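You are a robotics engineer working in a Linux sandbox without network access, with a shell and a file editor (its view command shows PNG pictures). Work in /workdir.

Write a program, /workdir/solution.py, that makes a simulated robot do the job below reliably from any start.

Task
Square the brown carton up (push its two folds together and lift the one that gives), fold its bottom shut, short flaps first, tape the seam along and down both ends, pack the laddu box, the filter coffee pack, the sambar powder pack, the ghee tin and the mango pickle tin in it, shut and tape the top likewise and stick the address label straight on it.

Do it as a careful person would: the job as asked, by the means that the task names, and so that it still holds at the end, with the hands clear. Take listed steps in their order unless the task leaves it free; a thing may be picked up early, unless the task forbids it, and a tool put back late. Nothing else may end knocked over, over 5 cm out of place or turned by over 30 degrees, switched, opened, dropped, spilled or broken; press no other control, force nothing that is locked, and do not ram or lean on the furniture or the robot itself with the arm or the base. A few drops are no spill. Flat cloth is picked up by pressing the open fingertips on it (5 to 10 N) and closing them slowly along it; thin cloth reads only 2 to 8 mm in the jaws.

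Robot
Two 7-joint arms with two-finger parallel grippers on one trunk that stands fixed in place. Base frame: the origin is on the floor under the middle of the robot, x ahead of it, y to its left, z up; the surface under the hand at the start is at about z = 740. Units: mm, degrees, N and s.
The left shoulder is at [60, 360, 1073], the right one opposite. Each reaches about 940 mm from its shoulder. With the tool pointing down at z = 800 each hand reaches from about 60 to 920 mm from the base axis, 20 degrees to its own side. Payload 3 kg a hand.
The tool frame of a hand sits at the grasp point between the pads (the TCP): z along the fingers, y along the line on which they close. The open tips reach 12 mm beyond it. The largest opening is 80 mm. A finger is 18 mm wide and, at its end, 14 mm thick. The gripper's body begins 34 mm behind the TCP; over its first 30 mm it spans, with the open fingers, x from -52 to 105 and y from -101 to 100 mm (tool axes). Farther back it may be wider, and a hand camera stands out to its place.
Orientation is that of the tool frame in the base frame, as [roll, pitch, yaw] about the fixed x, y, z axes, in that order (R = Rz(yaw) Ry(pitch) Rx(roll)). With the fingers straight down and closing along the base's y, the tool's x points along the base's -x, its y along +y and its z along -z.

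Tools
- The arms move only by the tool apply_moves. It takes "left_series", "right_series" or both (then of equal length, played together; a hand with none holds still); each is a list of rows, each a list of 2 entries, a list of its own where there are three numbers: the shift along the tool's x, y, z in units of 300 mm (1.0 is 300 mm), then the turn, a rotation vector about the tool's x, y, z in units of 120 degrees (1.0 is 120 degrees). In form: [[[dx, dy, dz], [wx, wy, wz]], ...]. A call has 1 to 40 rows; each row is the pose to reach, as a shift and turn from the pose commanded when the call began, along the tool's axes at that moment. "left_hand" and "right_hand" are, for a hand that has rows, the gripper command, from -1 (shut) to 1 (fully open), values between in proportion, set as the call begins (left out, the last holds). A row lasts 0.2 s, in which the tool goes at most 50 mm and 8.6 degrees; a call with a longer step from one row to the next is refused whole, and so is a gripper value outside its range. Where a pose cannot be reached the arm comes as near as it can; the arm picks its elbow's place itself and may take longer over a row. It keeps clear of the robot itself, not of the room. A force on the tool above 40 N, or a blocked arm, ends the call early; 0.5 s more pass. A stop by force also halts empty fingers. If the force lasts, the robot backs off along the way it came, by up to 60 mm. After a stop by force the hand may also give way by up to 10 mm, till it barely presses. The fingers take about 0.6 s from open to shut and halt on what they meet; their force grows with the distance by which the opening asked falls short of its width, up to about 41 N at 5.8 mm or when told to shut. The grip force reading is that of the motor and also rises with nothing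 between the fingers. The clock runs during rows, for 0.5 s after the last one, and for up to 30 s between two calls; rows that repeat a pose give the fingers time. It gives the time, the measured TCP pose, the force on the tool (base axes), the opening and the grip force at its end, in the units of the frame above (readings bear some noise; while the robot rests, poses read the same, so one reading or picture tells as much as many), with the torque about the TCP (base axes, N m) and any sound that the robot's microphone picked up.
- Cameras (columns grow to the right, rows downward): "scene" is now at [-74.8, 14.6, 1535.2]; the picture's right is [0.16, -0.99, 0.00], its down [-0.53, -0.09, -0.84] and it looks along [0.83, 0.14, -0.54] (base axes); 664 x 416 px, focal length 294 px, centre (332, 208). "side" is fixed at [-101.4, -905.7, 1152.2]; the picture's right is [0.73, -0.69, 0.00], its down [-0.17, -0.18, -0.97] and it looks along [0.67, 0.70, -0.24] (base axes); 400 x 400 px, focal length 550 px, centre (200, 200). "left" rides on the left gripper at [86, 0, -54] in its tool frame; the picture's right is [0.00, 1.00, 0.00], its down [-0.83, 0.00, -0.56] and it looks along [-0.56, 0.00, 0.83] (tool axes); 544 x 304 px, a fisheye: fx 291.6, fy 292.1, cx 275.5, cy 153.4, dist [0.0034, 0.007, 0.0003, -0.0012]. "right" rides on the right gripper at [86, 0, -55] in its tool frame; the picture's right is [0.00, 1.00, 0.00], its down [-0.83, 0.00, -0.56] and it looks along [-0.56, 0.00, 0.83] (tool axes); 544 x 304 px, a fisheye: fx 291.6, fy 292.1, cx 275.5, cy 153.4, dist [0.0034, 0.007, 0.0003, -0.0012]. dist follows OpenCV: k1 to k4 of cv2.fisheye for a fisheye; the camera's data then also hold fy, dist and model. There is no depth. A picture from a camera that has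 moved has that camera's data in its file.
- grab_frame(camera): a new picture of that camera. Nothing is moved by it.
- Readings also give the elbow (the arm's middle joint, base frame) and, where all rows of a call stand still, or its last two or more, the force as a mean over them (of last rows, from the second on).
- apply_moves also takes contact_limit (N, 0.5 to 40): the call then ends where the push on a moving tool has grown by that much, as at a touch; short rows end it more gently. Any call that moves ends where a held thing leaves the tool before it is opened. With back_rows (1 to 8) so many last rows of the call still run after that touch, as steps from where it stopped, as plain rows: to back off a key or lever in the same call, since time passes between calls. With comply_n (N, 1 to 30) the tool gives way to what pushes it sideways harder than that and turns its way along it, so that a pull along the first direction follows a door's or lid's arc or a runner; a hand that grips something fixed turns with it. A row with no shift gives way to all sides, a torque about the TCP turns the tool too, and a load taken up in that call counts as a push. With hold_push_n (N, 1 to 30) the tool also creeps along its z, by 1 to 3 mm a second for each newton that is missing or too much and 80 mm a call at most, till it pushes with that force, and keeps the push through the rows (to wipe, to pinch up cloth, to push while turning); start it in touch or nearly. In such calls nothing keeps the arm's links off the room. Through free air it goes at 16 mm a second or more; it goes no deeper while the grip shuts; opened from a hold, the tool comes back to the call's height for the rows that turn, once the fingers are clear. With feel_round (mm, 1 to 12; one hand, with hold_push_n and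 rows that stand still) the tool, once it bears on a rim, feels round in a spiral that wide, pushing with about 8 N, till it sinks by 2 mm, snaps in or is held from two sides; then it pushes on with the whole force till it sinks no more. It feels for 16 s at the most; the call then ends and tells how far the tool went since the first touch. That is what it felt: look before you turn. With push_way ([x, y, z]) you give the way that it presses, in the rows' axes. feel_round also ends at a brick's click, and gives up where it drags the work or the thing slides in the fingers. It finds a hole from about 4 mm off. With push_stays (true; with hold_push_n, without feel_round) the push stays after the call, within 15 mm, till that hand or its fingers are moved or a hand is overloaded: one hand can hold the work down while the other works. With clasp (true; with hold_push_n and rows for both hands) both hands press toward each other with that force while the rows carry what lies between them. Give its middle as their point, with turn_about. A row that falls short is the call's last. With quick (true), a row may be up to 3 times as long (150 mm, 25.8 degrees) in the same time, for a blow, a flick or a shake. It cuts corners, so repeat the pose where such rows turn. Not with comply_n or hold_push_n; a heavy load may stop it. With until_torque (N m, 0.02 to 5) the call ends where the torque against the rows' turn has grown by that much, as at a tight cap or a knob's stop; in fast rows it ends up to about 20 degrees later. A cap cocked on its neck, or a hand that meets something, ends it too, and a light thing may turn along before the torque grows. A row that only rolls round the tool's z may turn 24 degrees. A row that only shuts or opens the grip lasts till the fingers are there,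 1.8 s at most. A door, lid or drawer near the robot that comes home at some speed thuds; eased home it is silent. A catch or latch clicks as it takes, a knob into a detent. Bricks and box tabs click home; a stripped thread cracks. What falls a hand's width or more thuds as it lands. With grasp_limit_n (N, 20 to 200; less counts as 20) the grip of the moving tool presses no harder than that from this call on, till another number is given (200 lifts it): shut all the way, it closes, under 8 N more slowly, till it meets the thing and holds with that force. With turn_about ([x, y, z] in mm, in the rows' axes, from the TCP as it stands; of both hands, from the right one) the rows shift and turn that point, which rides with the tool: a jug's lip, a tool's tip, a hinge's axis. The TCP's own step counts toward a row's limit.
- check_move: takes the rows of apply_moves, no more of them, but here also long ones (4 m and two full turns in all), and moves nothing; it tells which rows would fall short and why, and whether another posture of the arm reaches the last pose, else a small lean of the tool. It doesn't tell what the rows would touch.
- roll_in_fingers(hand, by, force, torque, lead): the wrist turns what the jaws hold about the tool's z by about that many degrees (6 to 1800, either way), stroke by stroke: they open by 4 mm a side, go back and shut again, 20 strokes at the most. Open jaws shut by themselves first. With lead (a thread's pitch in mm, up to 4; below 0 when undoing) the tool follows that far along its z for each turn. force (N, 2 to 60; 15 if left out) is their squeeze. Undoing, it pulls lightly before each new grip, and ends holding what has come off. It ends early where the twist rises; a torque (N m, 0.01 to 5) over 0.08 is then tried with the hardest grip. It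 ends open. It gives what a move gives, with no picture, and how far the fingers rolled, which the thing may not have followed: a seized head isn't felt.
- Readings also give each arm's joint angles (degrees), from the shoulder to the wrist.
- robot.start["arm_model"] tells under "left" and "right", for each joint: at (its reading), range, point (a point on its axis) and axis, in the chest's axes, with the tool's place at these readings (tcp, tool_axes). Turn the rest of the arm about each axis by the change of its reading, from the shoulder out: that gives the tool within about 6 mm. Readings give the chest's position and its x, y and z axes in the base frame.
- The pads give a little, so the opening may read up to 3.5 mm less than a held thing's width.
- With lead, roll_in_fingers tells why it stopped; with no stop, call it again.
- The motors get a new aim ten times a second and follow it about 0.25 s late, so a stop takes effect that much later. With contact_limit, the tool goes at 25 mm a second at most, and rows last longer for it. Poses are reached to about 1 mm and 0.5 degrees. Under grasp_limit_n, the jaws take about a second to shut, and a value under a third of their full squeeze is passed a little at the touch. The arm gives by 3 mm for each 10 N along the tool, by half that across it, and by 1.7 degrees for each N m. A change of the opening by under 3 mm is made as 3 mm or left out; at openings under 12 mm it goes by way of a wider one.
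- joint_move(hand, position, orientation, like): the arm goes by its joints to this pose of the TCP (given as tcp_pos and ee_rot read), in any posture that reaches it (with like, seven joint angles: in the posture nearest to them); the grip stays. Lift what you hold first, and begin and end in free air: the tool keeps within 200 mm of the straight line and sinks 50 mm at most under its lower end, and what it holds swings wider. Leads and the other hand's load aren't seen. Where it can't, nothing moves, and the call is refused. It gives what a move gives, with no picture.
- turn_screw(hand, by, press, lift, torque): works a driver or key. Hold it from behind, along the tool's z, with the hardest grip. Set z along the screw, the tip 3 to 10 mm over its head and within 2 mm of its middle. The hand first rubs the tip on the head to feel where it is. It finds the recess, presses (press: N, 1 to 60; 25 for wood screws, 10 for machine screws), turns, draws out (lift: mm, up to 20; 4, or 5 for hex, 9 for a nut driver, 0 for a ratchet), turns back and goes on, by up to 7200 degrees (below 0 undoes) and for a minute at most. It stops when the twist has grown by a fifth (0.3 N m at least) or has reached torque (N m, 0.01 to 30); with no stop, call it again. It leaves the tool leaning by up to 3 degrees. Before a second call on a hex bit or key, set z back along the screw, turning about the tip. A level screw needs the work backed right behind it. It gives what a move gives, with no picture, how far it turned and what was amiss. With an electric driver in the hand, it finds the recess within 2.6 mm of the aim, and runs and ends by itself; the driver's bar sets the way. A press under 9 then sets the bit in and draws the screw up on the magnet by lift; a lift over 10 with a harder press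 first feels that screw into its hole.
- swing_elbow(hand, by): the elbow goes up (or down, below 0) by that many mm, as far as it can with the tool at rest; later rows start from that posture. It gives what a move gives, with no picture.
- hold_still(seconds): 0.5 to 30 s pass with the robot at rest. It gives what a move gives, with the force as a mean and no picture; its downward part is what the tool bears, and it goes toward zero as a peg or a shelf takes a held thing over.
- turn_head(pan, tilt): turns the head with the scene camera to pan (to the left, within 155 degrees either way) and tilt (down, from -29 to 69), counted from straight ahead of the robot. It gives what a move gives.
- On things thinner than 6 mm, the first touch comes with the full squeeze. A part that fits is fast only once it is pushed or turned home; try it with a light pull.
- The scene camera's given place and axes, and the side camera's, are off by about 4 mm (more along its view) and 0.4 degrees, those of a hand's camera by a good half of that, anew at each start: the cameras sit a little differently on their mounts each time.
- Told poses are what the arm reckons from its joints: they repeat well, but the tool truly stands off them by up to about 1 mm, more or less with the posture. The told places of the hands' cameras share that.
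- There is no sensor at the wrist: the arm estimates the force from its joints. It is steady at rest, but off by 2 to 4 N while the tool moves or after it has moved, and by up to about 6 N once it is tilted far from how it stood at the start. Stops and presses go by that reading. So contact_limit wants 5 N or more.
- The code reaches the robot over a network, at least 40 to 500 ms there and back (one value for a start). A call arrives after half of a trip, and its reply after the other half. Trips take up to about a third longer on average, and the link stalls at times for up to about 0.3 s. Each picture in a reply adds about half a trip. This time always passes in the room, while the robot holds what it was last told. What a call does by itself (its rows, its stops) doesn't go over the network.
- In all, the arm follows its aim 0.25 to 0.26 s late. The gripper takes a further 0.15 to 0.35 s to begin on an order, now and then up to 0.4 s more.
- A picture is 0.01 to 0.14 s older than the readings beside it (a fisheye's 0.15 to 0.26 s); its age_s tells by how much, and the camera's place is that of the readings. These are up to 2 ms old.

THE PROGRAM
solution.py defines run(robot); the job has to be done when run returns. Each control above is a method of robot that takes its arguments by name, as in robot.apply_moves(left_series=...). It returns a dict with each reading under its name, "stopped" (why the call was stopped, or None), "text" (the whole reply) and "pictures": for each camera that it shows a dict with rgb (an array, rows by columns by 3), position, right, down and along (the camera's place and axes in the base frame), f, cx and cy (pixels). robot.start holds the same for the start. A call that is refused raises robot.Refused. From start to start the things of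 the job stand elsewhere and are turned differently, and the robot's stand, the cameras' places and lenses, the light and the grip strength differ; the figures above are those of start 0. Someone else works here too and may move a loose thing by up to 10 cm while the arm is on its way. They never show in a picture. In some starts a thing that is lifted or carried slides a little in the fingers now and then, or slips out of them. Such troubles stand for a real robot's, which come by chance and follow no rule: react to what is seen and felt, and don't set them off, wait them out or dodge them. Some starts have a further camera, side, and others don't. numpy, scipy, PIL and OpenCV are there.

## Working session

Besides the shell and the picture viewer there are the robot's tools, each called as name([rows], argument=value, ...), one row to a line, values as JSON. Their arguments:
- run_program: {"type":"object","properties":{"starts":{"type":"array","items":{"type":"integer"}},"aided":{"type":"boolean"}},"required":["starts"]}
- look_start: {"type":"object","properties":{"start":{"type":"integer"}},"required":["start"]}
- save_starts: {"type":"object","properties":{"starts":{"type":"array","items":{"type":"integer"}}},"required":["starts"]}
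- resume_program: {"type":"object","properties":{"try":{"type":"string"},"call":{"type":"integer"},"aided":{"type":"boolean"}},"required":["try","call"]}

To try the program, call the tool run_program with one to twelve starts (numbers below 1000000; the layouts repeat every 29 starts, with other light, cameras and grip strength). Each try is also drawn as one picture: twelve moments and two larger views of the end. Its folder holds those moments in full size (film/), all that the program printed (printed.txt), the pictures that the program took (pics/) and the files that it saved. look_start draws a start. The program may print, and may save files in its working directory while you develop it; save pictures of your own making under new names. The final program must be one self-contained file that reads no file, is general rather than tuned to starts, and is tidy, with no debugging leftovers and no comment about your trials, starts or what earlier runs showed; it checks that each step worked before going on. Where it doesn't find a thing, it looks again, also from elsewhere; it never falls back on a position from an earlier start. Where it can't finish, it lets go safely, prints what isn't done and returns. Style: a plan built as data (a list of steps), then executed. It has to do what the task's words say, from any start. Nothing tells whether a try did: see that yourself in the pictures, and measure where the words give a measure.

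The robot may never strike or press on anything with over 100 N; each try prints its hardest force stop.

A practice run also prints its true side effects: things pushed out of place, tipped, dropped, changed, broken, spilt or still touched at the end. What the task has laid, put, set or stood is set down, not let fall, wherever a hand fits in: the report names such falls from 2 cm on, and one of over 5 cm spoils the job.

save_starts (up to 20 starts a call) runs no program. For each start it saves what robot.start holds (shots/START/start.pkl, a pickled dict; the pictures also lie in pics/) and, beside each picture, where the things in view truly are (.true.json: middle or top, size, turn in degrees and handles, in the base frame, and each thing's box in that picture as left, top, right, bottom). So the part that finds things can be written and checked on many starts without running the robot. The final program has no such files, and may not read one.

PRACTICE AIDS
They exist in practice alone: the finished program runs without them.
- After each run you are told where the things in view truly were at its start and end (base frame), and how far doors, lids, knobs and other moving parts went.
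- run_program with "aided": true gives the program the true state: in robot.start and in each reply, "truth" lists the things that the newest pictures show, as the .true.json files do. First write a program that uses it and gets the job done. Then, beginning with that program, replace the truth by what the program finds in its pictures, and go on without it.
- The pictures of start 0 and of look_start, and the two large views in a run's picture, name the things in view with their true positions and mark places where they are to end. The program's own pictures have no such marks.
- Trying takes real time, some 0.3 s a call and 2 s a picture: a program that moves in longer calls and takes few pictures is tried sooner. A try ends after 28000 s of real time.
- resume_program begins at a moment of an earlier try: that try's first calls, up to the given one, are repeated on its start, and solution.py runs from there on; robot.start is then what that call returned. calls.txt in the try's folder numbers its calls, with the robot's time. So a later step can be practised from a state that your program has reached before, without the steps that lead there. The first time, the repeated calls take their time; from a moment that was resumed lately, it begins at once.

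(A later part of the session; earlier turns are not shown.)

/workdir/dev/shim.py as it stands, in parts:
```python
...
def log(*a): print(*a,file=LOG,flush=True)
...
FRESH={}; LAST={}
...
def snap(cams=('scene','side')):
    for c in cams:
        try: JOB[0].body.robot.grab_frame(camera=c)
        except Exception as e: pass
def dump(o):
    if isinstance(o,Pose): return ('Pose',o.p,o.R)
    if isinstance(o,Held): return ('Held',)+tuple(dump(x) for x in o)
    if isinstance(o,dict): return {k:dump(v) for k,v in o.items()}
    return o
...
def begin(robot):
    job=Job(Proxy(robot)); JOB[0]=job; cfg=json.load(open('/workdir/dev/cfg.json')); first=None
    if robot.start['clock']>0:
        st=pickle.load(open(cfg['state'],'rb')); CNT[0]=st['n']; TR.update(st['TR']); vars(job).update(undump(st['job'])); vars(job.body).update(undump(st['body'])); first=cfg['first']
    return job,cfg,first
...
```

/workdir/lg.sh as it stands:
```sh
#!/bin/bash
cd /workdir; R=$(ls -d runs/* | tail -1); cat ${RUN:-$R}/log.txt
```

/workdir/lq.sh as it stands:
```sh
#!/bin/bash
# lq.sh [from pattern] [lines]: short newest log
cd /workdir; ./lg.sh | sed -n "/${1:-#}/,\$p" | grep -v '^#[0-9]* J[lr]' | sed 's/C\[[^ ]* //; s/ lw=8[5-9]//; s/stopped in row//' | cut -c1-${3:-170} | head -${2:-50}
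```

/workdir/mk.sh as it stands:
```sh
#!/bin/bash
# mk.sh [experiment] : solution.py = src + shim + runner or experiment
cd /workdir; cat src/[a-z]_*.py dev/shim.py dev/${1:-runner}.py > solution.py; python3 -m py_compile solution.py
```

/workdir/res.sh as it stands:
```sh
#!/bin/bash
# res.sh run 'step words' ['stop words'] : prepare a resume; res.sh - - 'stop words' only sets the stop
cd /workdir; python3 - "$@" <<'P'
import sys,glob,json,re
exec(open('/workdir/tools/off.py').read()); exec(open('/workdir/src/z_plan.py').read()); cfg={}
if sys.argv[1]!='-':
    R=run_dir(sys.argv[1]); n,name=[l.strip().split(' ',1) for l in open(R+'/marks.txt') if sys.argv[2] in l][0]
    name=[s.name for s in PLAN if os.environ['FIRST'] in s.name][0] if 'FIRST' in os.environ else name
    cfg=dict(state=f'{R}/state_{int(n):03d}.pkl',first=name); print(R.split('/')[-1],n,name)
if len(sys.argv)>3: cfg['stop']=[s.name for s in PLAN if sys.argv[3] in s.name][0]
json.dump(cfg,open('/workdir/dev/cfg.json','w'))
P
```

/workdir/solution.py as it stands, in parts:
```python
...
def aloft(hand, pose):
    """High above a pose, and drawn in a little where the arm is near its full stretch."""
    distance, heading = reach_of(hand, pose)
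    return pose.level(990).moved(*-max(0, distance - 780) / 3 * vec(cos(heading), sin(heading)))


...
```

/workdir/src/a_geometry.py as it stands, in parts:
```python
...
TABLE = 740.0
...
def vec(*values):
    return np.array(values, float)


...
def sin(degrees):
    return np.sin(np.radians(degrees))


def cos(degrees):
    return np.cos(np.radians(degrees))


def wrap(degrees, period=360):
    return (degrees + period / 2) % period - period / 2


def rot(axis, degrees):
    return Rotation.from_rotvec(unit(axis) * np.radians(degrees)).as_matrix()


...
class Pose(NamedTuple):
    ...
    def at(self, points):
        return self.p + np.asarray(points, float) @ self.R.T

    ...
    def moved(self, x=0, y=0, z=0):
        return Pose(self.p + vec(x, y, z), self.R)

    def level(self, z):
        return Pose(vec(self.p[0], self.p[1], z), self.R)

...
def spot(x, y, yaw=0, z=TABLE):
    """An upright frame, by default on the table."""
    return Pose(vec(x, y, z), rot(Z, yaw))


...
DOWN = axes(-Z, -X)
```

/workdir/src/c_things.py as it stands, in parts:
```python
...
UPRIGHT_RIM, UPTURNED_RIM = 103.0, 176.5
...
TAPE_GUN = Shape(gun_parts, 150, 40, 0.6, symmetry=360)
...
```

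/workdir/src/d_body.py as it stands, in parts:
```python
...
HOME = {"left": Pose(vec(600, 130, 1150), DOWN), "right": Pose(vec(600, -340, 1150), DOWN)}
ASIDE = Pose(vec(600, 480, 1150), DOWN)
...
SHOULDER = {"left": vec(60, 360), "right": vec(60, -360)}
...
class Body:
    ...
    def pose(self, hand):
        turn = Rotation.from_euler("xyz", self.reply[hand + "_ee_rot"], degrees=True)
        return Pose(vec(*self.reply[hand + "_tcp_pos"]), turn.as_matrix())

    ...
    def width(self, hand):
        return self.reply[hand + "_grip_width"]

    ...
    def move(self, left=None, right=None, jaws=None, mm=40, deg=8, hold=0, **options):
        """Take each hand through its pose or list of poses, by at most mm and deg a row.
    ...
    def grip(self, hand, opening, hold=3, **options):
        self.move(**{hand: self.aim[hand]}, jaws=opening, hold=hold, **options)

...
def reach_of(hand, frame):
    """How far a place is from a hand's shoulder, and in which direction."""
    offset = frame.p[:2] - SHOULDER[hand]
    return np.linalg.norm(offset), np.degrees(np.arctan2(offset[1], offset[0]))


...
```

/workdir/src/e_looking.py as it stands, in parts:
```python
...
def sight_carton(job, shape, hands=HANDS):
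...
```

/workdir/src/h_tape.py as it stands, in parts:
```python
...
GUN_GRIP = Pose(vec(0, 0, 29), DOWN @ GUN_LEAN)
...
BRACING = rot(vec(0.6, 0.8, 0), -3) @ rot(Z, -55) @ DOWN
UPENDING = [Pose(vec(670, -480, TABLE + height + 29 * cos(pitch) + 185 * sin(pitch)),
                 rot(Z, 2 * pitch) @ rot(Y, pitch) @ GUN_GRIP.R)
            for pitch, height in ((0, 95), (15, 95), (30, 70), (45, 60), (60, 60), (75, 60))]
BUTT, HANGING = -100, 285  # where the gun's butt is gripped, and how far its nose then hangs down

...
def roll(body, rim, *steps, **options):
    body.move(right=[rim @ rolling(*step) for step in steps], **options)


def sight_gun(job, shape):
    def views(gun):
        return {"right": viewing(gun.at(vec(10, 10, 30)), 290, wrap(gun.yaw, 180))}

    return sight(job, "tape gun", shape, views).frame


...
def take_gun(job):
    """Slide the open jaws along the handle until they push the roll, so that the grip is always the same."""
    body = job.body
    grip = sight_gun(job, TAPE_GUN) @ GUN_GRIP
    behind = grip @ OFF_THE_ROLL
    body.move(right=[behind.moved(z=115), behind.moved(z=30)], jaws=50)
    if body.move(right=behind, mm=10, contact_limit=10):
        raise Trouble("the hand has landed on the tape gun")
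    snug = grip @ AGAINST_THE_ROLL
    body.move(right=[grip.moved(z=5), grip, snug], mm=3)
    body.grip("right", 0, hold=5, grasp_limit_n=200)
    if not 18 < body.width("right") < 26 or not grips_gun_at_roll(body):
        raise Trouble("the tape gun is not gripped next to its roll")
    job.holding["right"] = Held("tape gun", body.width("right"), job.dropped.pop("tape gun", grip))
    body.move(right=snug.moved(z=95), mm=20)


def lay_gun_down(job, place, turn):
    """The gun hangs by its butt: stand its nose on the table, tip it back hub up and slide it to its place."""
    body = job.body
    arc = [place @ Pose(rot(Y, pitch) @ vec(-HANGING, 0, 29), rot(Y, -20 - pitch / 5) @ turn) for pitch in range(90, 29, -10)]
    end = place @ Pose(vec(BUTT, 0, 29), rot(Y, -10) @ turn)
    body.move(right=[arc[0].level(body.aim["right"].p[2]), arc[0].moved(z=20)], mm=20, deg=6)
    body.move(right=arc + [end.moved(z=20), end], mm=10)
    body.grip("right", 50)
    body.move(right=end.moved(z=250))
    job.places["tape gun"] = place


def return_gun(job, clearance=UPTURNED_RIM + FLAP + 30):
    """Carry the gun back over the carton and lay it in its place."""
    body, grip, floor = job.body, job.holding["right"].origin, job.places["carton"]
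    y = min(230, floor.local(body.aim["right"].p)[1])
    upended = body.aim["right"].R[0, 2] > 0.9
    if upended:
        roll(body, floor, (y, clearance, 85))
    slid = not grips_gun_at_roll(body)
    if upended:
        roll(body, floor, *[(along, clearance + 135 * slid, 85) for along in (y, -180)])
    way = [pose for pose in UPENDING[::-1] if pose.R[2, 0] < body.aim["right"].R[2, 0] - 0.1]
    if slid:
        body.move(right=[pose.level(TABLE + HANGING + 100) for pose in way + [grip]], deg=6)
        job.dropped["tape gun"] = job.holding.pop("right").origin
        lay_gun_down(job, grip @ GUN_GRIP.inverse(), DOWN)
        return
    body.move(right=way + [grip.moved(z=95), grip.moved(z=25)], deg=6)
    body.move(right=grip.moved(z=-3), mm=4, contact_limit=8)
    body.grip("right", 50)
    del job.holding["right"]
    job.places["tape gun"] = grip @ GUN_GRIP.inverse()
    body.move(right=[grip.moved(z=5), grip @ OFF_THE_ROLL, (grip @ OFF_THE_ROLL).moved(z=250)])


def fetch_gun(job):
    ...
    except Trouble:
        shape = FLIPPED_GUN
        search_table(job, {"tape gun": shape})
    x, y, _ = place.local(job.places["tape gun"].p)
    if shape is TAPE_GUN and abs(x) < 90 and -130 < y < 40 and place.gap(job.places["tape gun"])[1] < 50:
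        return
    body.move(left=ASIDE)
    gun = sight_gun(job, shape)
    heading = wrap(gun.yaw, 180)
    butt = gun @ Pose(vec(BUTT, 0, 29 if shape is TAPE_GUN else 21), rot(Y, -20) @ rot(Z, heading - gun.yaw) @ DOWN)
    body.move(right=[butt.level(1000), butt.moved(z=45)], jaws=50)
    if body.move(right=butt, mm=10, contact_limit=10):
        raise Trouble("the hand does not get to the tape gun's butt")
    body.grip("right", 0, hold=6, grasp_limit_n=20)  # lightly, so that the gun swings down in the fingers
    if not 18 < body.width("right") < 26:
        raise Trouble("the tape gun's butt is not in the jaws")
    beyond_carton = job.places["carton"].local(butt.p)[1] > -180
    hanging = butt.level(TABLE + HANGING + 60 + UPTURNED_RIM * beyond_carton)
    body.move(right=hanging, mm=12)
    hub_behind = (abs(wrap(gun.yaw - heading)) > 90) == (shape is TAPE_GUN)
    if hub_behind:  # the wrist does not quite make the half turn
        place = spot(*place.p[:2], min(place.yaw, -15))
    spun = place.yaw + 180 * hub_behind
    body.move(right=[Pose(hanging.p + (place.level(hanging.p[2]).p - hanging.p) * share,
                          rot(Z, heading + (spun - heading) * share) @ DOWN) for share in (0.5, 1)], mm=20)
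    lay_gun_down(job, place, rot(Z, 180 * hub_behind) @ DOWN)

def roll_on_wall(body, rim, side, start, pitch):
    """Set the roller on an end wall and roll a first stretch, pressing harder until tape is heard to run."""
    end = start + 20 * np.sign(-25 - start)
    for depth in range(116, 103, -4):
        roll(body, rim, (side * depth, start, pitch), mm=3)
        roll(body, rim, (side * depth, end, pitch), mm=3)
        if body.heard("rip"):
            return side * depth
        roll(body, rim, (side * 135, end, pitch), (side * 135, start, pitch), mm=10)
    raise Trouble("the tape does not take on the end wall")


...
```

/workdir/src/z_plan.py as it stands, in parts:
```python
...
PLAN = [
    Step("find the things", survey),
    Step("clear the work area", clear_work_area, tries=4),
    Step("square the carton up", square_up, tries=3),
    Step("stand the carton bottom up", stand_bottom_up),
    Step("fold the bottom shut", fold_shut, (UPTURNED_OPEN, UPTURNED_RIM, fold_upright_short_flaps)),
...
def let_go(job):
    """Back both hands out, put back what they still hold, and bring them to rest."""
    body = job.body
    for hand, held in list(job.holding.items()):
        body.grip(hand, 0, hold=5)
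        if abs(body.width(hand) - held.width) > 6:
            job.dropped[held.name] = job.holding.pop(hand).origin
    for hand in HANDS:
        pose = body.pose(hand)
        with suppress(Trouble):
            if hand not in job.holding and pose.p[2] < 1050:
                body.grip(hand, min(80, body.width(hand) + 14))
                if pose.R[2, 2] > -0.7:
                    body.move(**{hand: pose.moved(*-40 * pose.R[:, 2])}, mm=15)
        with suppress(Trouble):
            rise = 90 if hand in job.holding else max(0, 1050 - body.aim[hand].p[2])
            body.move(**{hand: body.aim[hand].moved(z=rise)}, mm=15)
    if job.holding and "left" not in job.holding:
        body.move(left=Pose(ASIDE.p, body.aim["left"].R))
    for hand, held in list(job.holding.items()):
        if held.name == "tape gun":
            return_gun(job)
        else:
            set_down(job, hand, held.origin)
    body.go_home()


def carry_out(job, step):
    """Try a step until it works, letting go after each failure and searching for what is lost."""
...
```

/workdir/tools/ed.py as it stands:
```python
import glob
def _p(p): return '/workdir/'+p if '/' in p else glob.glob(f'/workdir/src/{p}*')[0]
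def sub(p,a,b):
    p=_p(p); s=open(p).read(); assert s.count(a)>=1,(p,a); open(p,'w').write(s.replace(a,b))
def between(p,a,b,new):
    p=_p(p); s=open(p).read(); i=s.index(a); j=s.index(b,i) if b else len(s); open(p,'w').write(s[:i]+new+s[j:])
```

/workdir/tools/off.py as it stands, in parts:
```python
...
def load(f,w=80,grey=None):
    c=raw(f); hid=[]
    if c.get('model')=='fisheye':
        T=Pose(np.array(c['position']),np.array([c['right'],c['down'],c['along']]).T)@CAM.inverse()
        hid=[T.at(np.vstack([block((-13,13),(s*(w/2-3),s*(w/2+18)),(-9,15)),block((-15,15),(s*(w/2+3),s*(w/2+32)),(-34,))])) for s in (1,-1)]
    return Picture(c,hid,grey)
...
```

resume_program(try="091_start88", call=108, aided=true)

```text
start 88: the program ran to its end; ended at 286 s after 22 calls; force stops 0; side effects: none; picture: runs/093_start88/film.png
truly, at the start (base frame, mm): brown carton middle [692.0, -106.0, 742.0], turned -77.0 degrees; laddu box middle [633.0, 288.0, 757.0], turned 5.0 degrees; brown carton inside top [649.0, -116.0, 818.0], turned -77.0 degrees; filter coffee pack middle [658.0, 123.0, 758.0], turned -9.0 degrees; sambar powder pack middle [823.0, 266.0, 755.0], turned -9.0 degrees; ghee tin middle [758.0, 144.0, 760.0], turned -66.0 degrees; mango pickle tin middle [868.0, 174.0, 760.0], turned -81.0 degrees; address label middle [894.0, -286.0, 815.0], turned -86.0 degrees; brown carton back bottom flap middle [638.0, -272.0, 751.0], turned to 0.0 degrees (shut 90.0, open 0.0); brown carton front bottom flap middle [606.0, -125.0, 742.0], turned to 0.0 degrees (shut 90.0, open 0.0); brown carton left bottom flap middle [602.0, -90.0, 748.0], turned to 0.0 degrees (shut 90.0, open 0.0); brown carton right bottom flap middle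 [650.0, -305.0, 744.0], turned to -0.0 degrees (shut 90.0, open 0.0); brown carton back wall middle [725.0, -252.0, 751.0], turned to 178.0 degrees (shut 90.0, open 0.0); brown carton left wall middle [685.0, -72.0, 748.0], turned to 2.0 degrees (shut 90.0, open 0.0); brown carton right wall middle [733.0, -287.0, 744.0], turned to 2.0 degrees (shut 90.0, open 0.0); brown carton back top flap middle [812.0, -233.0, 751.0], turned to 0.0 degrees (shut 90.0, open 0.0)
truly, at the end (base frame, mm): brown carton middle [587.0, -185.0, 866.0], turned -94.0 degrees; laddu box middle [633.0, 288.0, 757.0], turned 5.0 degrees; brown carton inside top [664.0, -191.0, 911.0], turned -94.0 degrees; filter coffee pack middle [658.0, 123.0, 758.0], turned -9.0 degrees; sambar powder pack middle [823.0, 266.0, 755.0], turned -9.0 degrees; ghee tin middle [758.0, 144.0, 760.0], turned -66.0 degrees; mango pickle tin middle [868.0, 174.0, 760.0], turned -81.0 degrees; address label middle [894.0, -286.0, 815.0], turned -86.0 degrees; brown carton right bottom flap middle [658.0, -264.0, 913.0], turned to 90.0 degrees (shut 90.0, open 0.0); brown carton front bottom flap middle [625.0, -188.0, 917.0], turned to 90.3 degrees (shut 90.0, open 0.0); brown carton right wall middle [656.0, -302.0, 866.0], turned to 90.5 degrees (shut 90.0, open 0.0); brown carton back bottom flap middle [703.0, -193.0, 917.0], turned to 90.3 degrees (shut 90.0, open 0.0); brown carton left bottom flap middle [670.0, -117.0, 913.0], turned to 90.0 degrees (shut 90.0, open 0.0); brown carton back wall middle [741.0, -195.0, 866.0], turned to 89.5 degrees (shut 90.0, open 0.0); brown carton left wall middle [673.0, -79.0, 866.0], turned to 90.5 degrees (shut 90.0, open 0.0); brown carton right top flap middle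 [655.0, -302.0, 782.0], turned to 0.0 degrees (shut 90.0, open 0.0)
truly, parts that move: brown carton back bottom flap turns from 90 (shut) to 0 (open) degrees: 0 at the start, 0 to 90.3 on the way, 90.3 at the end; brown carton front bottom flap turns from 90 (shut) to 0 (open) degrees: 0 at the start, 0 to 90.3 on the way, 90.3 at the end; brown carton left bottom flap turns from 90 (shut) to 0 (open) degrees: 0 at the start, 0 to 90 on the way, 90 at the end; brown carton right bottom flap turns from 90 (shut) to 0 (open) degrees: -0 at the start, -0 to 90 on the way, 90 at the end; brown carton back wall turns from 90 (shut) to 0 (open) degrees: 178 at the start, 89.5 to 178 on the way, 89.5 at the end; brown carton left wall turns from 90 (shut) to 0 (open) degrees: 2 at the start, 2 to 90.5 on the way, 90.5 at the end; brown carton right wall turns from 90 (shut) to 0 (open) degrees: 2 at the start, 2 to 90.5 on the way, 90.5 at the end; brown carton back top flap turns from 90 (shut) to 0 (open) degrees: 0 at the start, 0 to 1.2 on the way, 1.2 at the end
```

```bash
cd /workdir && ./lq.sh 'see FLIPPED' 42
```

```text
(no output)
```

```bash
cd /workdir && ./lg.sh | cut -c1-200 | tail -20; cat runs/093_start88/printed.txt | tail; cat runs/093_start88/calls.txt | tail -3
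```

```text
#80 L[560,400,1230] | C[587,-185,866]-4  
#81 R[766,-525,884] | C[587,-185,866]-4  red[799,-514,884]-12 
#82 L[599,480,1150] | C[587,-185,866]-4  
   handle 0.64927685
#84 R[764,-524,794] F[2,0,-4] | C[587,-185,866]-4  red[797,-513,795]-12t1 
#85 R[764,-525,769] | C[587,-185,866]-4  red[797,-514,769]-12t1 stopped in row 7 (right hand): the force on the tool changed by as much as was asked; the 
#86 R[765,-525,769] w50.0 | C[587,-185,866]-4  red[797,-514,769]-12 
#87 R[752,-522,1024] | C[587,-185,866]-4  
#88 Jr [2,-4,0,111,0,73,2] 
#89 Jl [15,4,8,101,-1,74,24] 
#90 Jl [15,4,8,101,-1,74,24] 
#91 Jr [2,-4,0,111,0,73,2] 
#92 L[621,-51,1107] R[621,-310,1106] | C[587,-185,866]-4  
   see UPTURNED_SHUT [666,-193] -3.9  m0.92 s1.00 err[ 2.7 -2.9] 0.1 
#95 L[679,-15,967] w79.9 R[654,-372,967] w79.9 | C[587,-185,866]-4  
#98 L[600,130,1150] R[600,-340,1150] | C[587,-185,866]-4  
   tape [41 36 36 35 36 34 33 37 36 38 39 41 43 44 45 43 43 42 38 36 29 27 28 27 27 28 29]
   tape [73 81 79 81 83 82 83]
   tape [101 102 103 104  98  97 101]
True
128 286.2 s apply_moves
129 286.3 s grab_frame
130 286.4 s grab_frame
```

```bash
cd /workdir && cat > dev/exp.py <<'E'
def run(robot):
    global bare_stretches
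    job,cfg,first=begin(robot); body=job.body
    step=[s for s in PLAN if 'tape' in s.name][int('top' in cfg['which'])]; shape,height=step.arguments
    job.taped.add(height); bare_stretches=lambda *a: []
    for spec in cfg['drops']:
        log('=== DROP',spec)
        try:
            rim=job.places['carton'].moved(z=height); body.move(left=ASIDE)
            take_gun(job)
            if isinstance(spec,int): body.move(right=UPENDING[:spec+1],deg=6)
            elif spec[0]=='flip':
                body.move(right=UPENDING,deg=6); body.move(right=Pose(vec(spec[1],spec[2],1040),rot(Z,spec[3])@rot(Y,115)@GUN_GRIP.R))
            else:
                body.move(right=UPENDING,deg=6); roll(body,rim,(-170,45,85),(spec[0],45,85),(spec[0],spec[1],85),deg=6)
            body.grip('right',30,hold=3); 
            body.grip('right',0,hold=4,grasp_limit_n=200)
        except Trouble as e: log('!!',e)
        log('   emulated',body.width('right')); snap(('right',))
        try: let_go(job)
        except Trouble as e: log('!! let go',e)
        ok=carry_out(job,step._replace(tries=2)); body.move(right=HOME['right'].moved(0,-130,0)); snap(('right',))
        g=FRESH.get('red tape gun'); log('   RESULT',ok,g and (g['centre'],g['yaw'],g['tilt']))
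        if not ok: snap(); return
        sight_carton(job,shape)
E
cat > drops.sh <<'E'
#!/bin/bash
python3 - "$1" "$2" <<'P'
import json,sys
c=json.load(open('/workdir/dev/cfg.json')); c['which']=sys.argv[1]; c['drops']=eval(sys.argv[2]); json.dump(c,open('/workdir/dev/cfg.json','w'))
P
E
chmod +x drops.sh; ./res.sh 91:92 'turn the carton upright'; ./drops.sh bottom "[('flip',700,-480,130),1,3,5,(-180,45),(230,-45)]"; ./mk.sh exp
```

```text
091_start92 158 turn the carton upright
```

resume_program(try="091_start92", call=158, aided=true)

```text
start 92: the program ran to its end; ended at 656 s after 182 calls; force stops 0; side effects: parcel gun on the floor; picture: runs/094_start92/film.png
truly, at the start (base frame, mm): brown carton middle [678.0, -94.0, 742.0], turned -96.0 degrees; laddu box middle [629.0, 221.0, 757.0], turned -1.0 degrees; brown carton inside top [634.0, -90.0, 818.0], turned -96.0 degrees; filter coffee pack middle [651.0, 107.0, 758.0], turned 5.0 degrees; sambar powder pack middle [868.0, 180.0, 755.0], turned 28.0 degrees; ghee tin middle [756.0, 130.0, 760.0], turned -103.0 degrees; mango pickle tin middle [889.0, 64.0, 760.0], turned -63.0 degrees; address label middle [914.0, -191.0, 815.0], turned -107.0 degrees; brown carton back bottom flap middle [574.0, -234.0, 751.0], turned to 0.0 degrees (shut 90.0, open 0.0); brown carton right bottom flap middle [575.0, -270.0, 744.0], turned to -0.0 degrees (shut 90.0, open 0.0); brown carton back wall middle [663.0, -243.0, 751.0], turned to 178.0 degrees (shut 90.0, open 0.0); brown carton back top flap middle [751.0, -252.0, 751.0], turned to 0.0 degrees (shut 90.0, open 0.0); brown carton front bottom flap middle [590.0, -85.0, 742.0], turned to 0.0 degrees (shut 90.0,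 open 0.0); brown carton left bottom flap middle [597.0, -51.0, 748.0], turned to 0.0 degrees (shut 90.0, open 0.0); brown carton left wall middle [681.0, -59.0, 748.0], turned to 2.0 degrees (shut 90.0, open 0.0); brown carton front top flap middle [766.0, -103.0, 742.0], turned to 0.0 degrees (shut 90.0, open 0.0)
truly, at the end (base frame, mm): brown carton middle [589.0, -179.0, 866.0], turned -94.0 degrees; laddu box middle [629.0, 221.0, 757.0], turned -1.0 degrees; brown carton inside top [665.0, -184.0, 911.0], turned -94.0 degrees; filter coffee pack middle [651.0, 107.0, 758.0], turned 5.0 degrees; sambar powder pack middle [782.0, 218.0, 755.0], turned -12.0 degrees; ghee tin middle [756.0, 130.0, 760.0], turned -103.0 degrees; mango pickle tin middle [793.0, 319.0, 760.0], turned -46.0 degrees; address label middle [914.0, -191.0, 815.0], turned -107.0 degrees; brown carton right bottom flap middle [661.0, -260.0, 913.0], turned to 90.0 degrees (shut 90.0, open 0.0); brown carton right wall middle [658.0, -298.0, 866.0], turned to 88.4 degrees (shut 90.0, open 0.0); brown carton left bottom flap middle [669.0, -113.0, 913.0], turned to 90.0 degrees (shut 90.0, open 0.0); brown carton left wall middle [673.0, -75.0, 866.0], turned to 88.4 degrees (shut 90.0, open 0.0); brown carton front bottom flap middle [627.0, -182.0, 917.0], turned to 90.3 degrees (shut 90.0, open 0.0); brown carton back bottom flap middle [704.0, -191.0, 917.0], turned to 90.3 degrees (shut 90.0, open 0.0); brown carton right top flap middle [658.0, -298.0, 782.0], turned to 0.0 degrees (shut 90.0, open 0.0); brown carton back wall middle [742.0, -193.0, 866.0], turned to 91.6 degrees (shut 90.0, open 0.0)
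truly, parts that move: brown carton back bottom flap turns from 90 (shut) to 0 (open) degrees: 0 at the start, -0.3 to 90.3 on the way, 90.3 at the end; brown carton right bottom flap turns from 90 (shut) to 0 (open) degrees: -0 at the start, -0.1 to 137.3 on the way, 90 at the end; brown carton back wall turns from 90 (shut) to 0 (open) degrees: 178 at the start, 45 to 178 on the way, 91.6 at the end; brown carton back top flap turns from 90 (shut) to 0 (open) degrees: 0 at the start, -0.8 to 4.9 on the way, 1.5 at the end; brown carton front bottom flap turns from 90 (shut) to 0 (open) degrees: 0 at the start, 0 to 90.3 on the way, 90.3 at the end; brown carton left bottom flap turns from 90 (shut) to 0 (open) degrees: 0 at the start, 0 to 138.6 on the way, 90 at the end; brown carton left wall turns from 90 (shut) to 0 (open) degrees: 2 at the start, 2 to 135 on the way, 88.4 at the end; brown carton front top flap turns from 90 (shut) to 0 (open) degrees: 0 at the start, 0 to 4.8 on the way, 1.3 at the end
Trouble in 'tape the bottom': cannot find the tape gun
Trouble in 'tape the bottom': cannot find the tape gun
```

```bash
cd /workdir && ./lg.sh | grep -E "^(===|!!|FAIL|   (emul|RESULT|see [TF]|handle))" | cut -c1-150; ./lq.sh 'see FLIPPED' 24
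```

```text
=== DROP ['flip', 700, -480, 130]
   see TAPE_GUN [733,-478] -7.2  m0.87 s1.00  
   handle 0.6279804
   emulated 0.0
   see TAPE_GUN [748,-541] 12.9  m0.87 s1.00  
   handle 0.6324484
   handle 0.6316611
   RESULT True None
=== DROP 1
   see TAPE_GUN [729,-477] -6.8  m0.86 s1.00  
   handle 0.60505193
   emulated 0.0
   see TAPE_GUN [725,-588] 76.0  m0.87 s1.00  
   see TAPE_GUN [735,-476] -6.5  m0.86 s1.00  
   handle 0.60484815
   handle 0.6279357
   RESULT True None
=== DROP 3
   see TAPE_GUN [724,-475] -6.6  m0.86 s1.00  
   handle 0.6200233
   emulated 0.0
!! Trouble in 'tape the bottom': cannot find the tape gun
!! Trouble in 'tape the bottom': cannot find the tape gun
   RESULT False None
```

```bash
cd /workdir && ./lq.sh 'DROP 1' 60 | grep -v "^#[0-9]* L" | grep -E "red|===|thud"; ./lg.sh | sed -n '1,/DROP 1/p' | grep -E "red\[" | sed 's/C\[[^ ]* //' | head -9 | cut -c1-150
```

```text
=== DROP 1
#210 R[738,-478,770] |  red[769,-465,769]-7 
#213 R[737,-478,864] |  red[769,-464,863]-7 
#214 R[670,-480,911] F[1,0,-4] |  red[686,-450,903]30t15 
#215 R[670,-480,912] w30.1 |  red[719,-551,769]76 
#235 R[701,-685,1085] F[0,1,-6] |  red[694,-645,946]76t72 
#236 R[729,-477,1085] F[0,1,-4] |  red[718,-457,942]171t92 
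#237 R[757,-480,1046] F[-2,2,-3] |  red[795,-467,902]-7t72 
#238 R[556,-457,855] |  red[694,-456,802]-7t14 
#239 R[630,-465,778] e[1,0,9]/1 F[-3,2,17] |  red[773,-464,773]-7t6 
#240 R[630,-465,778] e[1,0,9]/1 w49.9 |  red[771,-464,769]-7 
#246 R[744,-476,770] |  red[775,-466,769]-7 
#247 R[745,-476,770] w22.0 g43 |  red[777,-462,769]-6 
#249 R[744,-477,864] |  red[776,-462,862]-6 
#251 R[728,-477,794] |  red[760,-463,793]-7 
#252 R[729,-477,770] e[0,0,4]/0 |  red[760,-463,769]-7  7 (right hand): the force on the tool changed by as much as was asked; the 
=== DROP 3
#267 R[733,-476,769] |  red[764,-463,769]-7 
#270 R[733,-476,863] F[1,0,-4] |  red[765,-462,862]-6 
#271 R[670,-480,952] F[1,-2,-4] |  red[653,-459,929]90t45 
#164 R[742,-480,770] |  red[774,-467,769]-8 
#167 R[741,-479,864] F[0,1,-4] |  red[773,-465,863]-7 
#168 R[670,-480,987] |  red[655,-491,957]150t75 
#169 R[700,-480,1041] F[-2,1,-3] |  red[695,-501,1014]-50t115 
#170 R[700,-480,1041] w30.1 |  red[778,-519,769]13  heard: thud
#189 R[757,-539,770] | lw=88 red[782,-519,769]13 
#190 R[756,-539,770] w22.0 g43 | lw=88 red[782,-515,769]13 
#192 R[756,-540,864] | lw=88 red[781,-516,863]13 
#194 R[733,-478,794] |  red[765,-464,794]-7 
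```

```bash
cd /workdir && cat > /tmp/e.py <<'E'
exec(open('/workdir/tools/ed.py').read())
between('h_tape','UPENDING =','BUTT, HANGING','')
sub('h_tape','''def sight_gun(''','''def upending(job):
    """Poses that stand the gun on its nose, low over the bare table to the right of the label's feeder."""
    place = spot(770, job.places["address label"].p[1] - 280)
    heading = reach_of("right", place)[1]
    return [Pose(place.p + Z * (20 + 29 * cos(pitch) + 185 * sin(pitch)),
                 rot(Z, heading + 2 * pitch) @ rot(Y, pitch) @ GUN_GRIP.R) for pitch in range(0, 76, 15)]


def sight_gun(''')
sub('h_tape','UPENDING','upending(job)')
sub('h_tape','snug.moved(z=95)','snug.moved(z=25)')
sub('h_tape','way + [grip.moved(z=95), grip.moved(z=25)]','way + [grip.moved(z=20)]')
sub('h_tape','vec(BUTT, 0, 29), rot(Y, -10)','vec(BUTT, 0, 33), rot(Y, -10)')
sub('dev/exp.py','UPENDING','upending(job)')
sub('dev/exp.py',"body.grip('right',30,hold=3); ","body.grip('right',27,hold=3); ")
E
python3 /tmp/e.py; ./drops.sh bottom "[1,2,3,4,5,('flip',780,-520,130),(-180,-45),(-180,45),(230,-45)]"; ./mk.sh exp
```

```text
(no output)
```

resume_program(try="091_start92", call=158, aided=true)

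```text
start 92: the program ran to its end; ended at 632 s after 152 calls; force stops 0; side effects: none; picture: runs/095_start92/film.png
truly, at the start (base frame, mm): brown carton middle [678.0, -94.0, 742.0], turned -96.0 degrees; laddu box middle [629.0, 221.0, 757.0], turned -1.0 degrees; brown carton inside top [634.0, -90.0, 818.0], turned -96.0 degrees; filter coffee pack middle [651.0, 107.0, 758.0], turned 5.0 degrees; sambar powder pack middle [868.0, 180.0, 755.0], turned 28.0 degrees; ghee tin middle [756.0, 130.0, 760.0], turned -103.0 degrees; mango pickle tin middle [889.0, 64.0, 760.0], turned -63.0 degrees; address label middle [914.0, -191.0, 815.0], turned -107.0 degrees; brown carton back bottom flap middle [574.0, -234.0, 751.0], turned to 0.0 degrees (shut 90.0, open 0.0); brown carton right bottom flap middle [575.0, -270.0, 744.0], turned to -0.0 degrees (shut 90.0, open 0.0); brown carton back wall middle [663.0, -243.0, 751.0], turned to 178.0 degrees (shut 90.0, open 0.0); brown carton back top flap middle [751.0, -252.0, 751.0], turned to 0.0 degrees (shut 90.0, open 0.0); brown carton front bottom flap middle [590.0, -85.0, 742.0], turned to 0.0 degrees (shut 90.0, open 0.0); brown carton left bottom flap middle [597.0, -51.0, 748.0], turned to 0.0 degrees (shut 90.0, open 0.0); brown carton left wall middle [681.0, -59.0, 748.0], turned to 2.0 degrees (shut 90.0, open 0.0); brown carton front top flap middle [766.0, -103.0, 742.0], turned to 0.0 degrees (shut 90.0, open 0.0)
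truly, at the end (base frame, mm): brown carton middle [589.0, -179.0, 866.0], turned -94.0 degrees; laddu box middle [629.0, 221.0, 757.0], turned -1.0 degrees; brown carton inside top [665.0, -184.0, 911.0], turned -94.0 degrees; filter coffee pack middle [651.0, 107.0, 758.0], turned 5.0 degrees; sambar powder pack middle [782.0, 218.0, 755.0], turned -12.0 degrees; ghee tin middle [756.0, 130.0, 760.0], turned -103.0 degrees; mango pickle tin middle [793.0, 319.0, 760.0], turned -46.0 degrees; address label middle [914.0, -191.0, 815.0], turned -107.0 degrees; brown carton right bottom flap middle [661.0, -260.0, 913.0], turned to 90.0 degrees (shut 90.0, open 0.0); brown carton right wall middle [658.0, -298.0, 866.0], turned to 88.4 degrees (shut 90.0, open 0.0); brown carton left bottom flap middle [669.0, -113.0, 913.0], turned to 90.0 degrees (shut 90.0, open 0.0); brown carton left wall middle [673.0, -75.0, 866.0], turned to 88.4 degrees (shut 90.0, open 0.0); brown carton front bottom flap middle [627.0, -182.0, 917.0], turned to 90.3 degrees (shut 90.0, open 0.0); brown carton back bottom flap middle [704.0, -191.0, 917.0], turned to 90.3 degrees (shut 90.0, open 0.0); brown carton right top flap middle [658.0, -298.0, 782.0], turned to 0.0 degrees (shut 90.0, open 0.0); brown carton back wall middle [742.0, -193.0, 866.0], turned to 91.6 degrees (shut 90.0, open 0.0)
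truly, parts that move: brown carton back bottom flap turns from 90 (shut) to 0 (open) degrees: 0 at the start, 0 to 90.3 on the way, 90.3 at the end; brown carton right bottom flap turns from 90 (shut) to 0 (open) degrees: -0 at the start, -0 to 90 on the way, 90 at the end; brown carton back wall turns from 90 (shut) to 0 (open) degrees: 178 at the start, 91.6 to 178 on the way, 91.6 at the end; brown carton back top flap turns from 90 (shut) to 0 (open) degrees: 0 at the start, 0 to 1.5 on the way, 1.5 at the end; brown carton front bottom flap turns from 90 (shut) to 0 (open) degrees: 0 at the start, 0 to 90.3 on the way, 90.3 at the end; brown carton left bottom flap turns from 90 (shut) to 0 (open) degrees: 0 at the start, 0 to 90 on the way, 90 at the end; brown carton left wall turns from 90 (shut) to 0 (open) degrees: 2 at the start, 2 to 88.4 on the way, 88.4 at the end; brown carton front top flap turns from 90 (shut) to 0 (open) degrees: 0 at the start, 0 to 1.3 on the way, 1.3 at the end
Trouble in 'tape the bottom': the right hand fell short of its pose
Trouble in 'tape the bottom': the right hand fell short of its pose
```

```bash
cd /workdir && cat > dr.sh <<'E'
#!/bin/bash
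cd /workdir; ./lg.sh | grep -E "^(===|!!|FAIL|   (emul|RESULT|see [TF]))| w2[67]\.[0-9] " | sed 's/C\[[^ ]* //; s/ lw=8[5-9]//; s/ err.*//' | cut -c1-130
E
chmod +x dr.sh; ./dr.sh
```

```text
=== DROP 1
   see TAPE_GUN [732,-478] -7.1  m0.85 s1.00  
#169 R[770,-472,835] w27.0 |  red[787,-460,769]22 
   emulated 0.0
   see TAPE_GUN [760,-488] 22.5  m0.86 s1.00  
   RESULT True None
=== DROP 2
   see TAPE_GUN [729,-475] -7.2  m0.85 s1.00  
#213 R[770,-472,878] w27.0 |  red[786,-482,769]55 
   emulated 0.0
   see TAPE_GUN [779,-518] 55.4  m0.88 s1.00  
   see TAPE_GUN [735,-475] -6.6  m0.86 s1.00  
   RESULT True None
=== DROP 3
   see TAPE_GUN [724,-474] -6.9  m0.84 s1.00  
#270 R[771,-472,912] w27.0 |  red[847,-474,769]134 
   emulated 0.0
   see TAPE_GUN [885,-488] 134.4  m0.93 s1.00  
!! Trouble in 'tape the bottom': the right hand fell short of its pose
   see TAPE_GUN [886,-488] 134.4  m0.94 s1.00  
!! Trouble in 'tape the bottom': the right hand fell short of its pose
   RESULT False None
```

```bash
cd /workdir && cat > /tmp/e.py <<'E'
exec(open('/workdir/tools/ed.py').read())
sub('h_tape','spot(770, job','spot(720, job')
sub('h_tape','body.move(right=upending(job), deg=6)','body.move(right=upending(job))')
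sub('h_tape','way + [grip.moved(z=20)], deg=6)','way + [grip.moved(z=20)])')
between('h_tape','    heading = wrap(gun.yaw, 180)\n','    if body.move(right=butt,','''    heading = wrap(gun.yaw, 180)
    distance, bearing = reach_of("right", gun @ spot(BUTT, 0))
    lean = np.interp(distance, (760, 840), (0, 25)) * np.sign(cos(heading - bearing))
    butt = Pose(gun.at(vec(BUTT, 0, 29 if shape is TAPE_GUN else 22)), rot(Z, heading) @ rot(Y, -lean) @ DOWN)
    body.move(right=[aloft("right", butt), butt.moved(z=45)], jaws=50)
''')
between('h_tape','    hanging = butt.level','\n\n\ndef roll_on_wall','''    hanging = aloft("right", butt).level(TABLE + HANGING + 50 + UPTURNED_RIM * beyond_carton)
    body.move(right=hanging, mm=12)
    hub_behind = (abs(wrap(gun.yaw - heading)) > 90) == (shape is TAPE_GUN)
    if hub_behind:  # the wrist does not quite make the half turn
        place = spot(*place.p[:2], min(place.yaw, -15))
    turn = rot(Z, 180 * hub_behind) @ DOWN
    spin = np.linspace(heading - 180 * hub_behind, place.yaw, 4)
    points = np.linspace(hanging.p, place.level(hanging.p[2]).p, 4)
    body.move(right=[Pose(point, rot(Z, yaw) @ rot(Y, 20) @ turn) for point, yaw in zip(points, spin)], mm=20)
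    lay_gun_down(job, place, turn)''')
E
python3 /tmp/e.py; ./drops.sh bottom "[4,5,('flip',740,-520,110),(-180,-45),(-180,45),(230,-45),3]"; ./mk.sh exp
```

```text
(no output)
```

resume_program(try="091_start92", call=158, aided=true)

```text
start 92: the program ran to its end; ended at 484 s after 80 calls; force stops 0; side effects: parcel gun on the floor; picture: runs/096_start92/film.png
truly, at the start (base frame, mm): brown carton middle [678.0, -94.0, 742.0], turned -96.0 degrees; laddu box middle [629.0, 221.0, 757.0], turned -1.0 degrees; brown carton inside top [634.0, -90.0, 818.0], turned -96.0 degrees; filter coffee pack middle [651.0, 107.0, 758.0], turned 5.0 degrees; sambar powder pack middle [868.0, 180.0, 755.0], turned 28.0 degrees; ghee tin middle [756.0, 130.0, 760.0], turned -103.0 degrees; mango pickle tin middle [889.0, 64.0, 760.0], turned -63.0 degrees; address label middle [914.0, -191.0, 815.0], turned -107.0 degrees; brown carton back bottom flap middle [574.0, -234.0, 751.0], turned to 0.0 degrees (shut 90.0, open 0.0); brown carton right bottom flap middle [575.0, -270.0, 744.0], turned to -0.0 degrees (shut 90.0, open 0.0); brown carton back wall middle [663.0, -243.0, 751.0], turned to 178.0 degrees (shut 90.0, open 0.0); brown carton back top flap middle [751.0, -252.0, 751.0], turned to 0.0 degrees (shut 90.0, open 0.0); brown carton front bottom flap middle [590.0, -85.0, 742.0], turned to 0.0 degrees (shut 90.0, open 0.0); brown carton left bottom flap middle [597.0, -51.0, 748.0], turned to 0.0 degrees (shut 90.0, open 0.0); brown carton left wall middle [681.0, -59.0, 748.0], turned to 2.0 degrees (shut 90.0, open 0.0); brown carton front top flap middle [766.0, -103.0, 742.0], turned to 0.0 degrees (shut 90.0, open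 0.0)
truly, at the end (base frame, mm): brown carton middle [582.0, -54.0, 866.0], turned -127.0 degrees; laddu box middle [629.0, 221.0, 757.0], turned -1.0 degrees; brown carton inside top [643.0, -99.0, 911.0], turned -127.0 degrees; filter coffee pack middle [651.0, 107.0, 758.0], turned 5.0 degrees; sambar powder pack middle [782.0, 218.0, 755.0], turned -12.0 degrees; ghee tin middle [756.0, 130.0, 760.0], turned -103.0 degrees; mango pickle tin middle [793.0, 319.0, 760.0], turned -46.0 degrees; address label middle [914.0, -191.0, 815.0], turned -107.0 degrees; brown carton left bottom flap middle [685.0, -41.0, 913.0], turned to 90.0 degrees (shut 90.0, open 0.0); brown carton front bottom flap middle [612.0, -76.0, 917.0], turned to 90.3 degrees (shut 90.0, open 0.0); brown carton left wall middle [709.0, -11.0, 866.0], turned to 88.4 degrees (shut 90.0, open 0.0); brown carton back bottom flap middle [672.0, -126.0, 917.0], turned to 90.3 degrees (shut 90.0, open 0.0); brown carton right bottom flap middle [599.0, -161.0, 913.0], turned to 90.0 degrees (shut 90.0, open 0.0); brown carton right wall middle [576.0, -191.0, 866.0], turned to 88.4 degrees (shut 90.0, open 0.0); brown carton left top flap middle [709.0, -11.0, 782.0], turned to 0.0 degrees (shut 90.0, open 0.0); brown carton back wall middle [703.0, -148.0, 866.0], turned to 91.6 degrees (shut 90.0, open 0.0)
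truly, parts that move: brown carton back bottom flap turns from 90 (shut) to 0 (open) degrees: 0 at the start, 0 to 90.3 on the way, 90.3 at the end; brown carton right bottom flap turns from 90 (shut) to 0 (open) degrees: -0 at the start, -0 to 90 on the way, 90 at the end; brown carton back wall turns from 90 (shut) to 0 (open) degrees: 178 at the start, 91.6 to 178 on the way, 91.6 at the end; brown carton back top flap turns from 90 (shut) to 0 (open) degrees: 0 at the start, 0 to 1.5 on the way, 1.1 at the end; brown carton front bottom flap turns from 90 (shut) to 0 (open) degrees: 0 at the start, 0 to 90.3 on the way, 90.3 at the end; brown carton left bottom flap turns from 90 (shut) to 0 (open) degrees: 0 at the start, 0 to 90 on the way, 90 at the end; brown carton left wall turns from 90 (shut) to 0 (open) degrees: 2 at the start, 2 to 88.4 on the way, 88.4 at the end; brown carton front top flap turns from 90 (shut) to 0 (open) degrees: 0 at the start, 0 to 1.3 on the way, 1.1 at the end
Trouble in 'tape the bottom': the right hand fell short of its pose
Trouble in 'tape the bottom': cannot find the tape gun
```

```bash
cd /workdir && ./dr.sh
```

```text
=== DROP 4
   see TAPE_GUN [732,-478] -7.1  m0.85 s1.00  
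#169 R[720,-472,935] w27.0 |  red[679,-613,767]136t175 
   emulated 0.0
   see FLIPPED_GUN [692,-649] 135.6  m0.87 s1.00
!! Trouble in 'tape the bottom': the right hand fell short of its pose
!! Trouble in 'tape the bottom': cannot find the tape gun
   RESULT False None
```

```bash
cd /workdir && ./lg.sh | sed -n '/see FLIPPED/,$p' | head -14 | cut -c1-250
```

```text
   see FLIPPED_GUN [692,-649] 135.6  m0.87 s1.00 err[ 212.8 -461.6] -40.4 
#198 R[763,-719,807] w50.0 | C[589,-179,866]-4  
#199 R[763,-719,763] | C[589,-179,866]-4  
#200 R[764,-719,763] w22.0 g17 | C[589,-179,866]-4  
#201 R[761,-718,1076] | C[589,-179,866]-4  red[755,-687,934]136t104 
#202 R[759,-717,1075] e[27,-239,0]/43 F[1,1,-4] q[-24,59,-10,26,8,93,16] | C[589,-179,866]-4  red[748,-682,933]136t107  right hand out of reach, approached as far as the arm can: row 2 (row 2: the arm is stretched; short by 2.0 mm and 7.0 degrees)
!! Trouble in 'tape the bottom': the right hand fell short of its pose
#203 L[600,480,1150] | C[589,-179,866]-4  
#204 R[760,-716,1075] | C[589,-179,866]-4  
#205 Jl [15,5,8,101,-1,74,24] 
#206 Jr [-2,-4,4,111,0,73,2] 
#207 Jl [15,4,8,101,-1,74,24] 
#208 Jr [-2,-4,4,111,0,72,2] 
#209 L[600,130,1150] w79.9 R[600,-340,1151] w79.9 | C[582,-54,866]-37 lw=88  heard: thud, thud
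```

```bash
cd /workdir && cat > /tmp/e.py <<'E'
exec(open('/workdir/tools/ed.py').read())
between('h_tape','    hanging = aloft(','\n\n\ndef roll_on_wall','''    height = TABLE + HANGING + 50 + UPTURNED_RIM * beyond_carton
    near = vec(*SHOULDER["right"], height) + 660 * rot(Z, reach_of("right", place)[1]) @ X
    body.move(right=[aloft("right", butt).level(height), Pose(near, butt.R)], mm=15)
    hub_behind = (abs(wrap(gun.yaw - heading)) > 90) == (shape is TAPE_GUN)
    if hub_behind:  # the wrist does not quite make the half turn
        place = spot(*place.p[:2], min(place.yaw, -15))
    turn = rot(Z, 180 * hub_behind) @ DOWN
    spin = np.linspace(heading - 180 * hub_behind, place.yaw, 4)
    body.move(right=[Pose(near, rot(Z, yaw) @ rot(Y, 20) @ turn) for yaw in spin])
    lay_gun_down(job, place, turn)''')
sub('z_plan','''            if hand not in job.holding and pose.p[2] < 1050:
                body.grip(hand, min(80, body.width(hand) + 14))
                if pose.R[2, 2] > -0.7:''','''            if hand not in job.holding:
                body.grip(hand, min(80, body.width(hand) + 14))
                if pose.R[2, 2] > -0.7 and pose.p[2] < 1050:''')
E
python3 /tmp/e.py; ./mk.sh exp
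```

```text
(no output)
```

resume_program(try="091_start92", call=158, aided=true)

```text
start 92: the program ran to its end; ended at 482 s after 84 calls; force stops 0; side effects: none; picture: runs/097_start92/film.png
truly, at the start (base frame, mm): brown carton middle [678.0, -94.0, 742.0], turned -96.0 degrees; laddu box middle [629.0, 221.0, 757.0], turned -1.0 degrees; brown carton inside top [634.0, -90.0, 818.0], turned -96.0 degrees; filter coffee pack middle [651.0, 107.0, 758.0], turned 5.0 degrees; sambar powder pack middle [868.0, 180.0, 755.0], turned 28.0 degrees; ghee tin middle [756.0, 130.0, 760.0], turned -103.0 degrees; mango pickle tin middle [889.0, 64.0, 760.0], turned -63.0 degrees; address label middle [914.0, -191.0, 815.0], turned -107.0 degrees; brown carton back bottom flap middle [574.0, -234.0, 751.0], turned to 0.0 degrees (shut 90.0, open 0.0); brown carton right bottom flap middle [575.0, -270.0, 744.0], turned to -0.0 degrees (shut 90.0, open 0.0); brown carton back wall middle [663.0, -243.0, 751.0], turned to 178.0 degrees (shut 90.0, open 0.0); brown carton back top flap middle [751.0, -252.0, 751.0], turned to 0.0 degrees (shut 90.0, open 0.0); brown carton front bottom flap middle [590.0, -85.0, 742.0], turned to 0.0 degrees (shut 90.0, open 0.0); brown carton left bottom flap middle [597.0, -51.0, 748.0], turned to 0.0 degrees (shut 90.0, open 0.0); brown carton left wall middle [681.0, -59.0, 748.0], turned to 2.0 degrees (shut 90.0, open 0.0); brown carton front top flap middle [766.0, -103.0, 742.0], turned to 0.0 degrees (shut 90.0, open 0.0)
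truly, at the end (base frame, mm): brown carton middle [589.0, -179.0, 866.0], turned -94.0 degrees; laddu box middle [629.0, 221.0, 757.0], turned -1.0 degrees; brown carton inside top [665.0, -184.0, 911.0], turned -94.0 degrees; filter coffee pack middle [651.0, 107.0, 758.0], turned 5.0 degrees; sambar powder pack middle [782.0, 218.0, 755.0], turned -12.0 degrees; ghee tin middle [756.0, 130.0, 760.0], turned -103.0 degrees; mango pickle tin middle [793.0, 319.0, 760.0], turned -46.0 degrees; address label middle [914.0, -191.0, 815.0], turned -107.0 degrees; brown carton right bottom flap middle [661.0, -260.0, 913.0], turned to 90.0 degrees (shut 90.0, open 0.0); brown carton right wall middle [658.0, -298.0, 866.0], turned to 88.4 degrees (shut 90.0, open 0.0); brown carton left bottom flap middle [669.0, -113.0, 913.0], turned to 90.0 degrees (shut 90.0, open 0.0); brown carton left wall middle [673.0, -75.0, 866.0], turned to 88.4 degrees (shut 90.0, open 0.0); brown carton front bottom flap middle [627.0, -182.0, 917.0], turned to 90.3 degrees (shut 90.0, open 0.0); brown carton back bottom flap middle [704.0, -191.0, 917.0], turned to 90.3 degrees (shut 90.0, open 0.0); red tape gun middle [729.0, -585.0, 789.0], turned 104.0 degrees; brown carton right top flap middle [658.0, -298.0, 782.0], turned to 0.0 degrees (shut 90.0, open 0.0)
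truly, parts that move: brown carton back bottom flap turns from 90 (shut) to 0 (open) degrees: 0 at the start, 0 to 90.3 on the way, 90.3 at the end; brown carton right bottom flap turns from 90 (shut) to 0 (open) degrees: -0 at the start, -0 to 90 on the way, 90 at the end; brown carton back wall turns from 90 (shut) to 0 (open) degrees: 178 at the start, 91.6 to 178 on the way, 91.6 at the end; brown carton back top flap turns from 90 (shut) to 0 (open) degrees: 0 at the start, 0 to 1.5 on the way, 1.5 at the end; brown carton front bottom flap turns from 90 (shut) to 0 (open) degrees: 0 at the start, 0 to 90.3 on the way, 90.3 at the end; brown carton left bottom flap turns from 90 (shut) to 0 (open) degrees: 0 at the start, 0 to 90 on the way, 90 at the end; brown carton left wall turns from 90 (shut) to 0 (open) degrees: 2 at the start, 2 to 88.4 on the way, 88.4 at the end; brown carton front top flap turns from 90 (shut) to 0 (open) degrees: 0 at the start, 0 to 1.3 on the way, 1.3 at the end
Trouble in 'tape the bottom': cannot find the tape gun
Trouble in 'tape the bottom': cannot find the tape gun
```

```bash
cd /workdir && ./dr.sh;  ./lq.sh 'see FLIPPED' 12
```

```text
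=== DROP 4
   see TAPE_GUN [733,-478] -7.2  m0.85 s1.00  
#169 R[720,-472,934] w27.0 |  red[729,-585,789]104t90 
   emulated 0.0
!! Trouble in 'tape the bottom': cannot find the tape gun
!! Trouble in 'tape the bottom': cannot find the tape gun
   RESULT False ([729.0, -585.0, 789.0], 104.0, 90)
```

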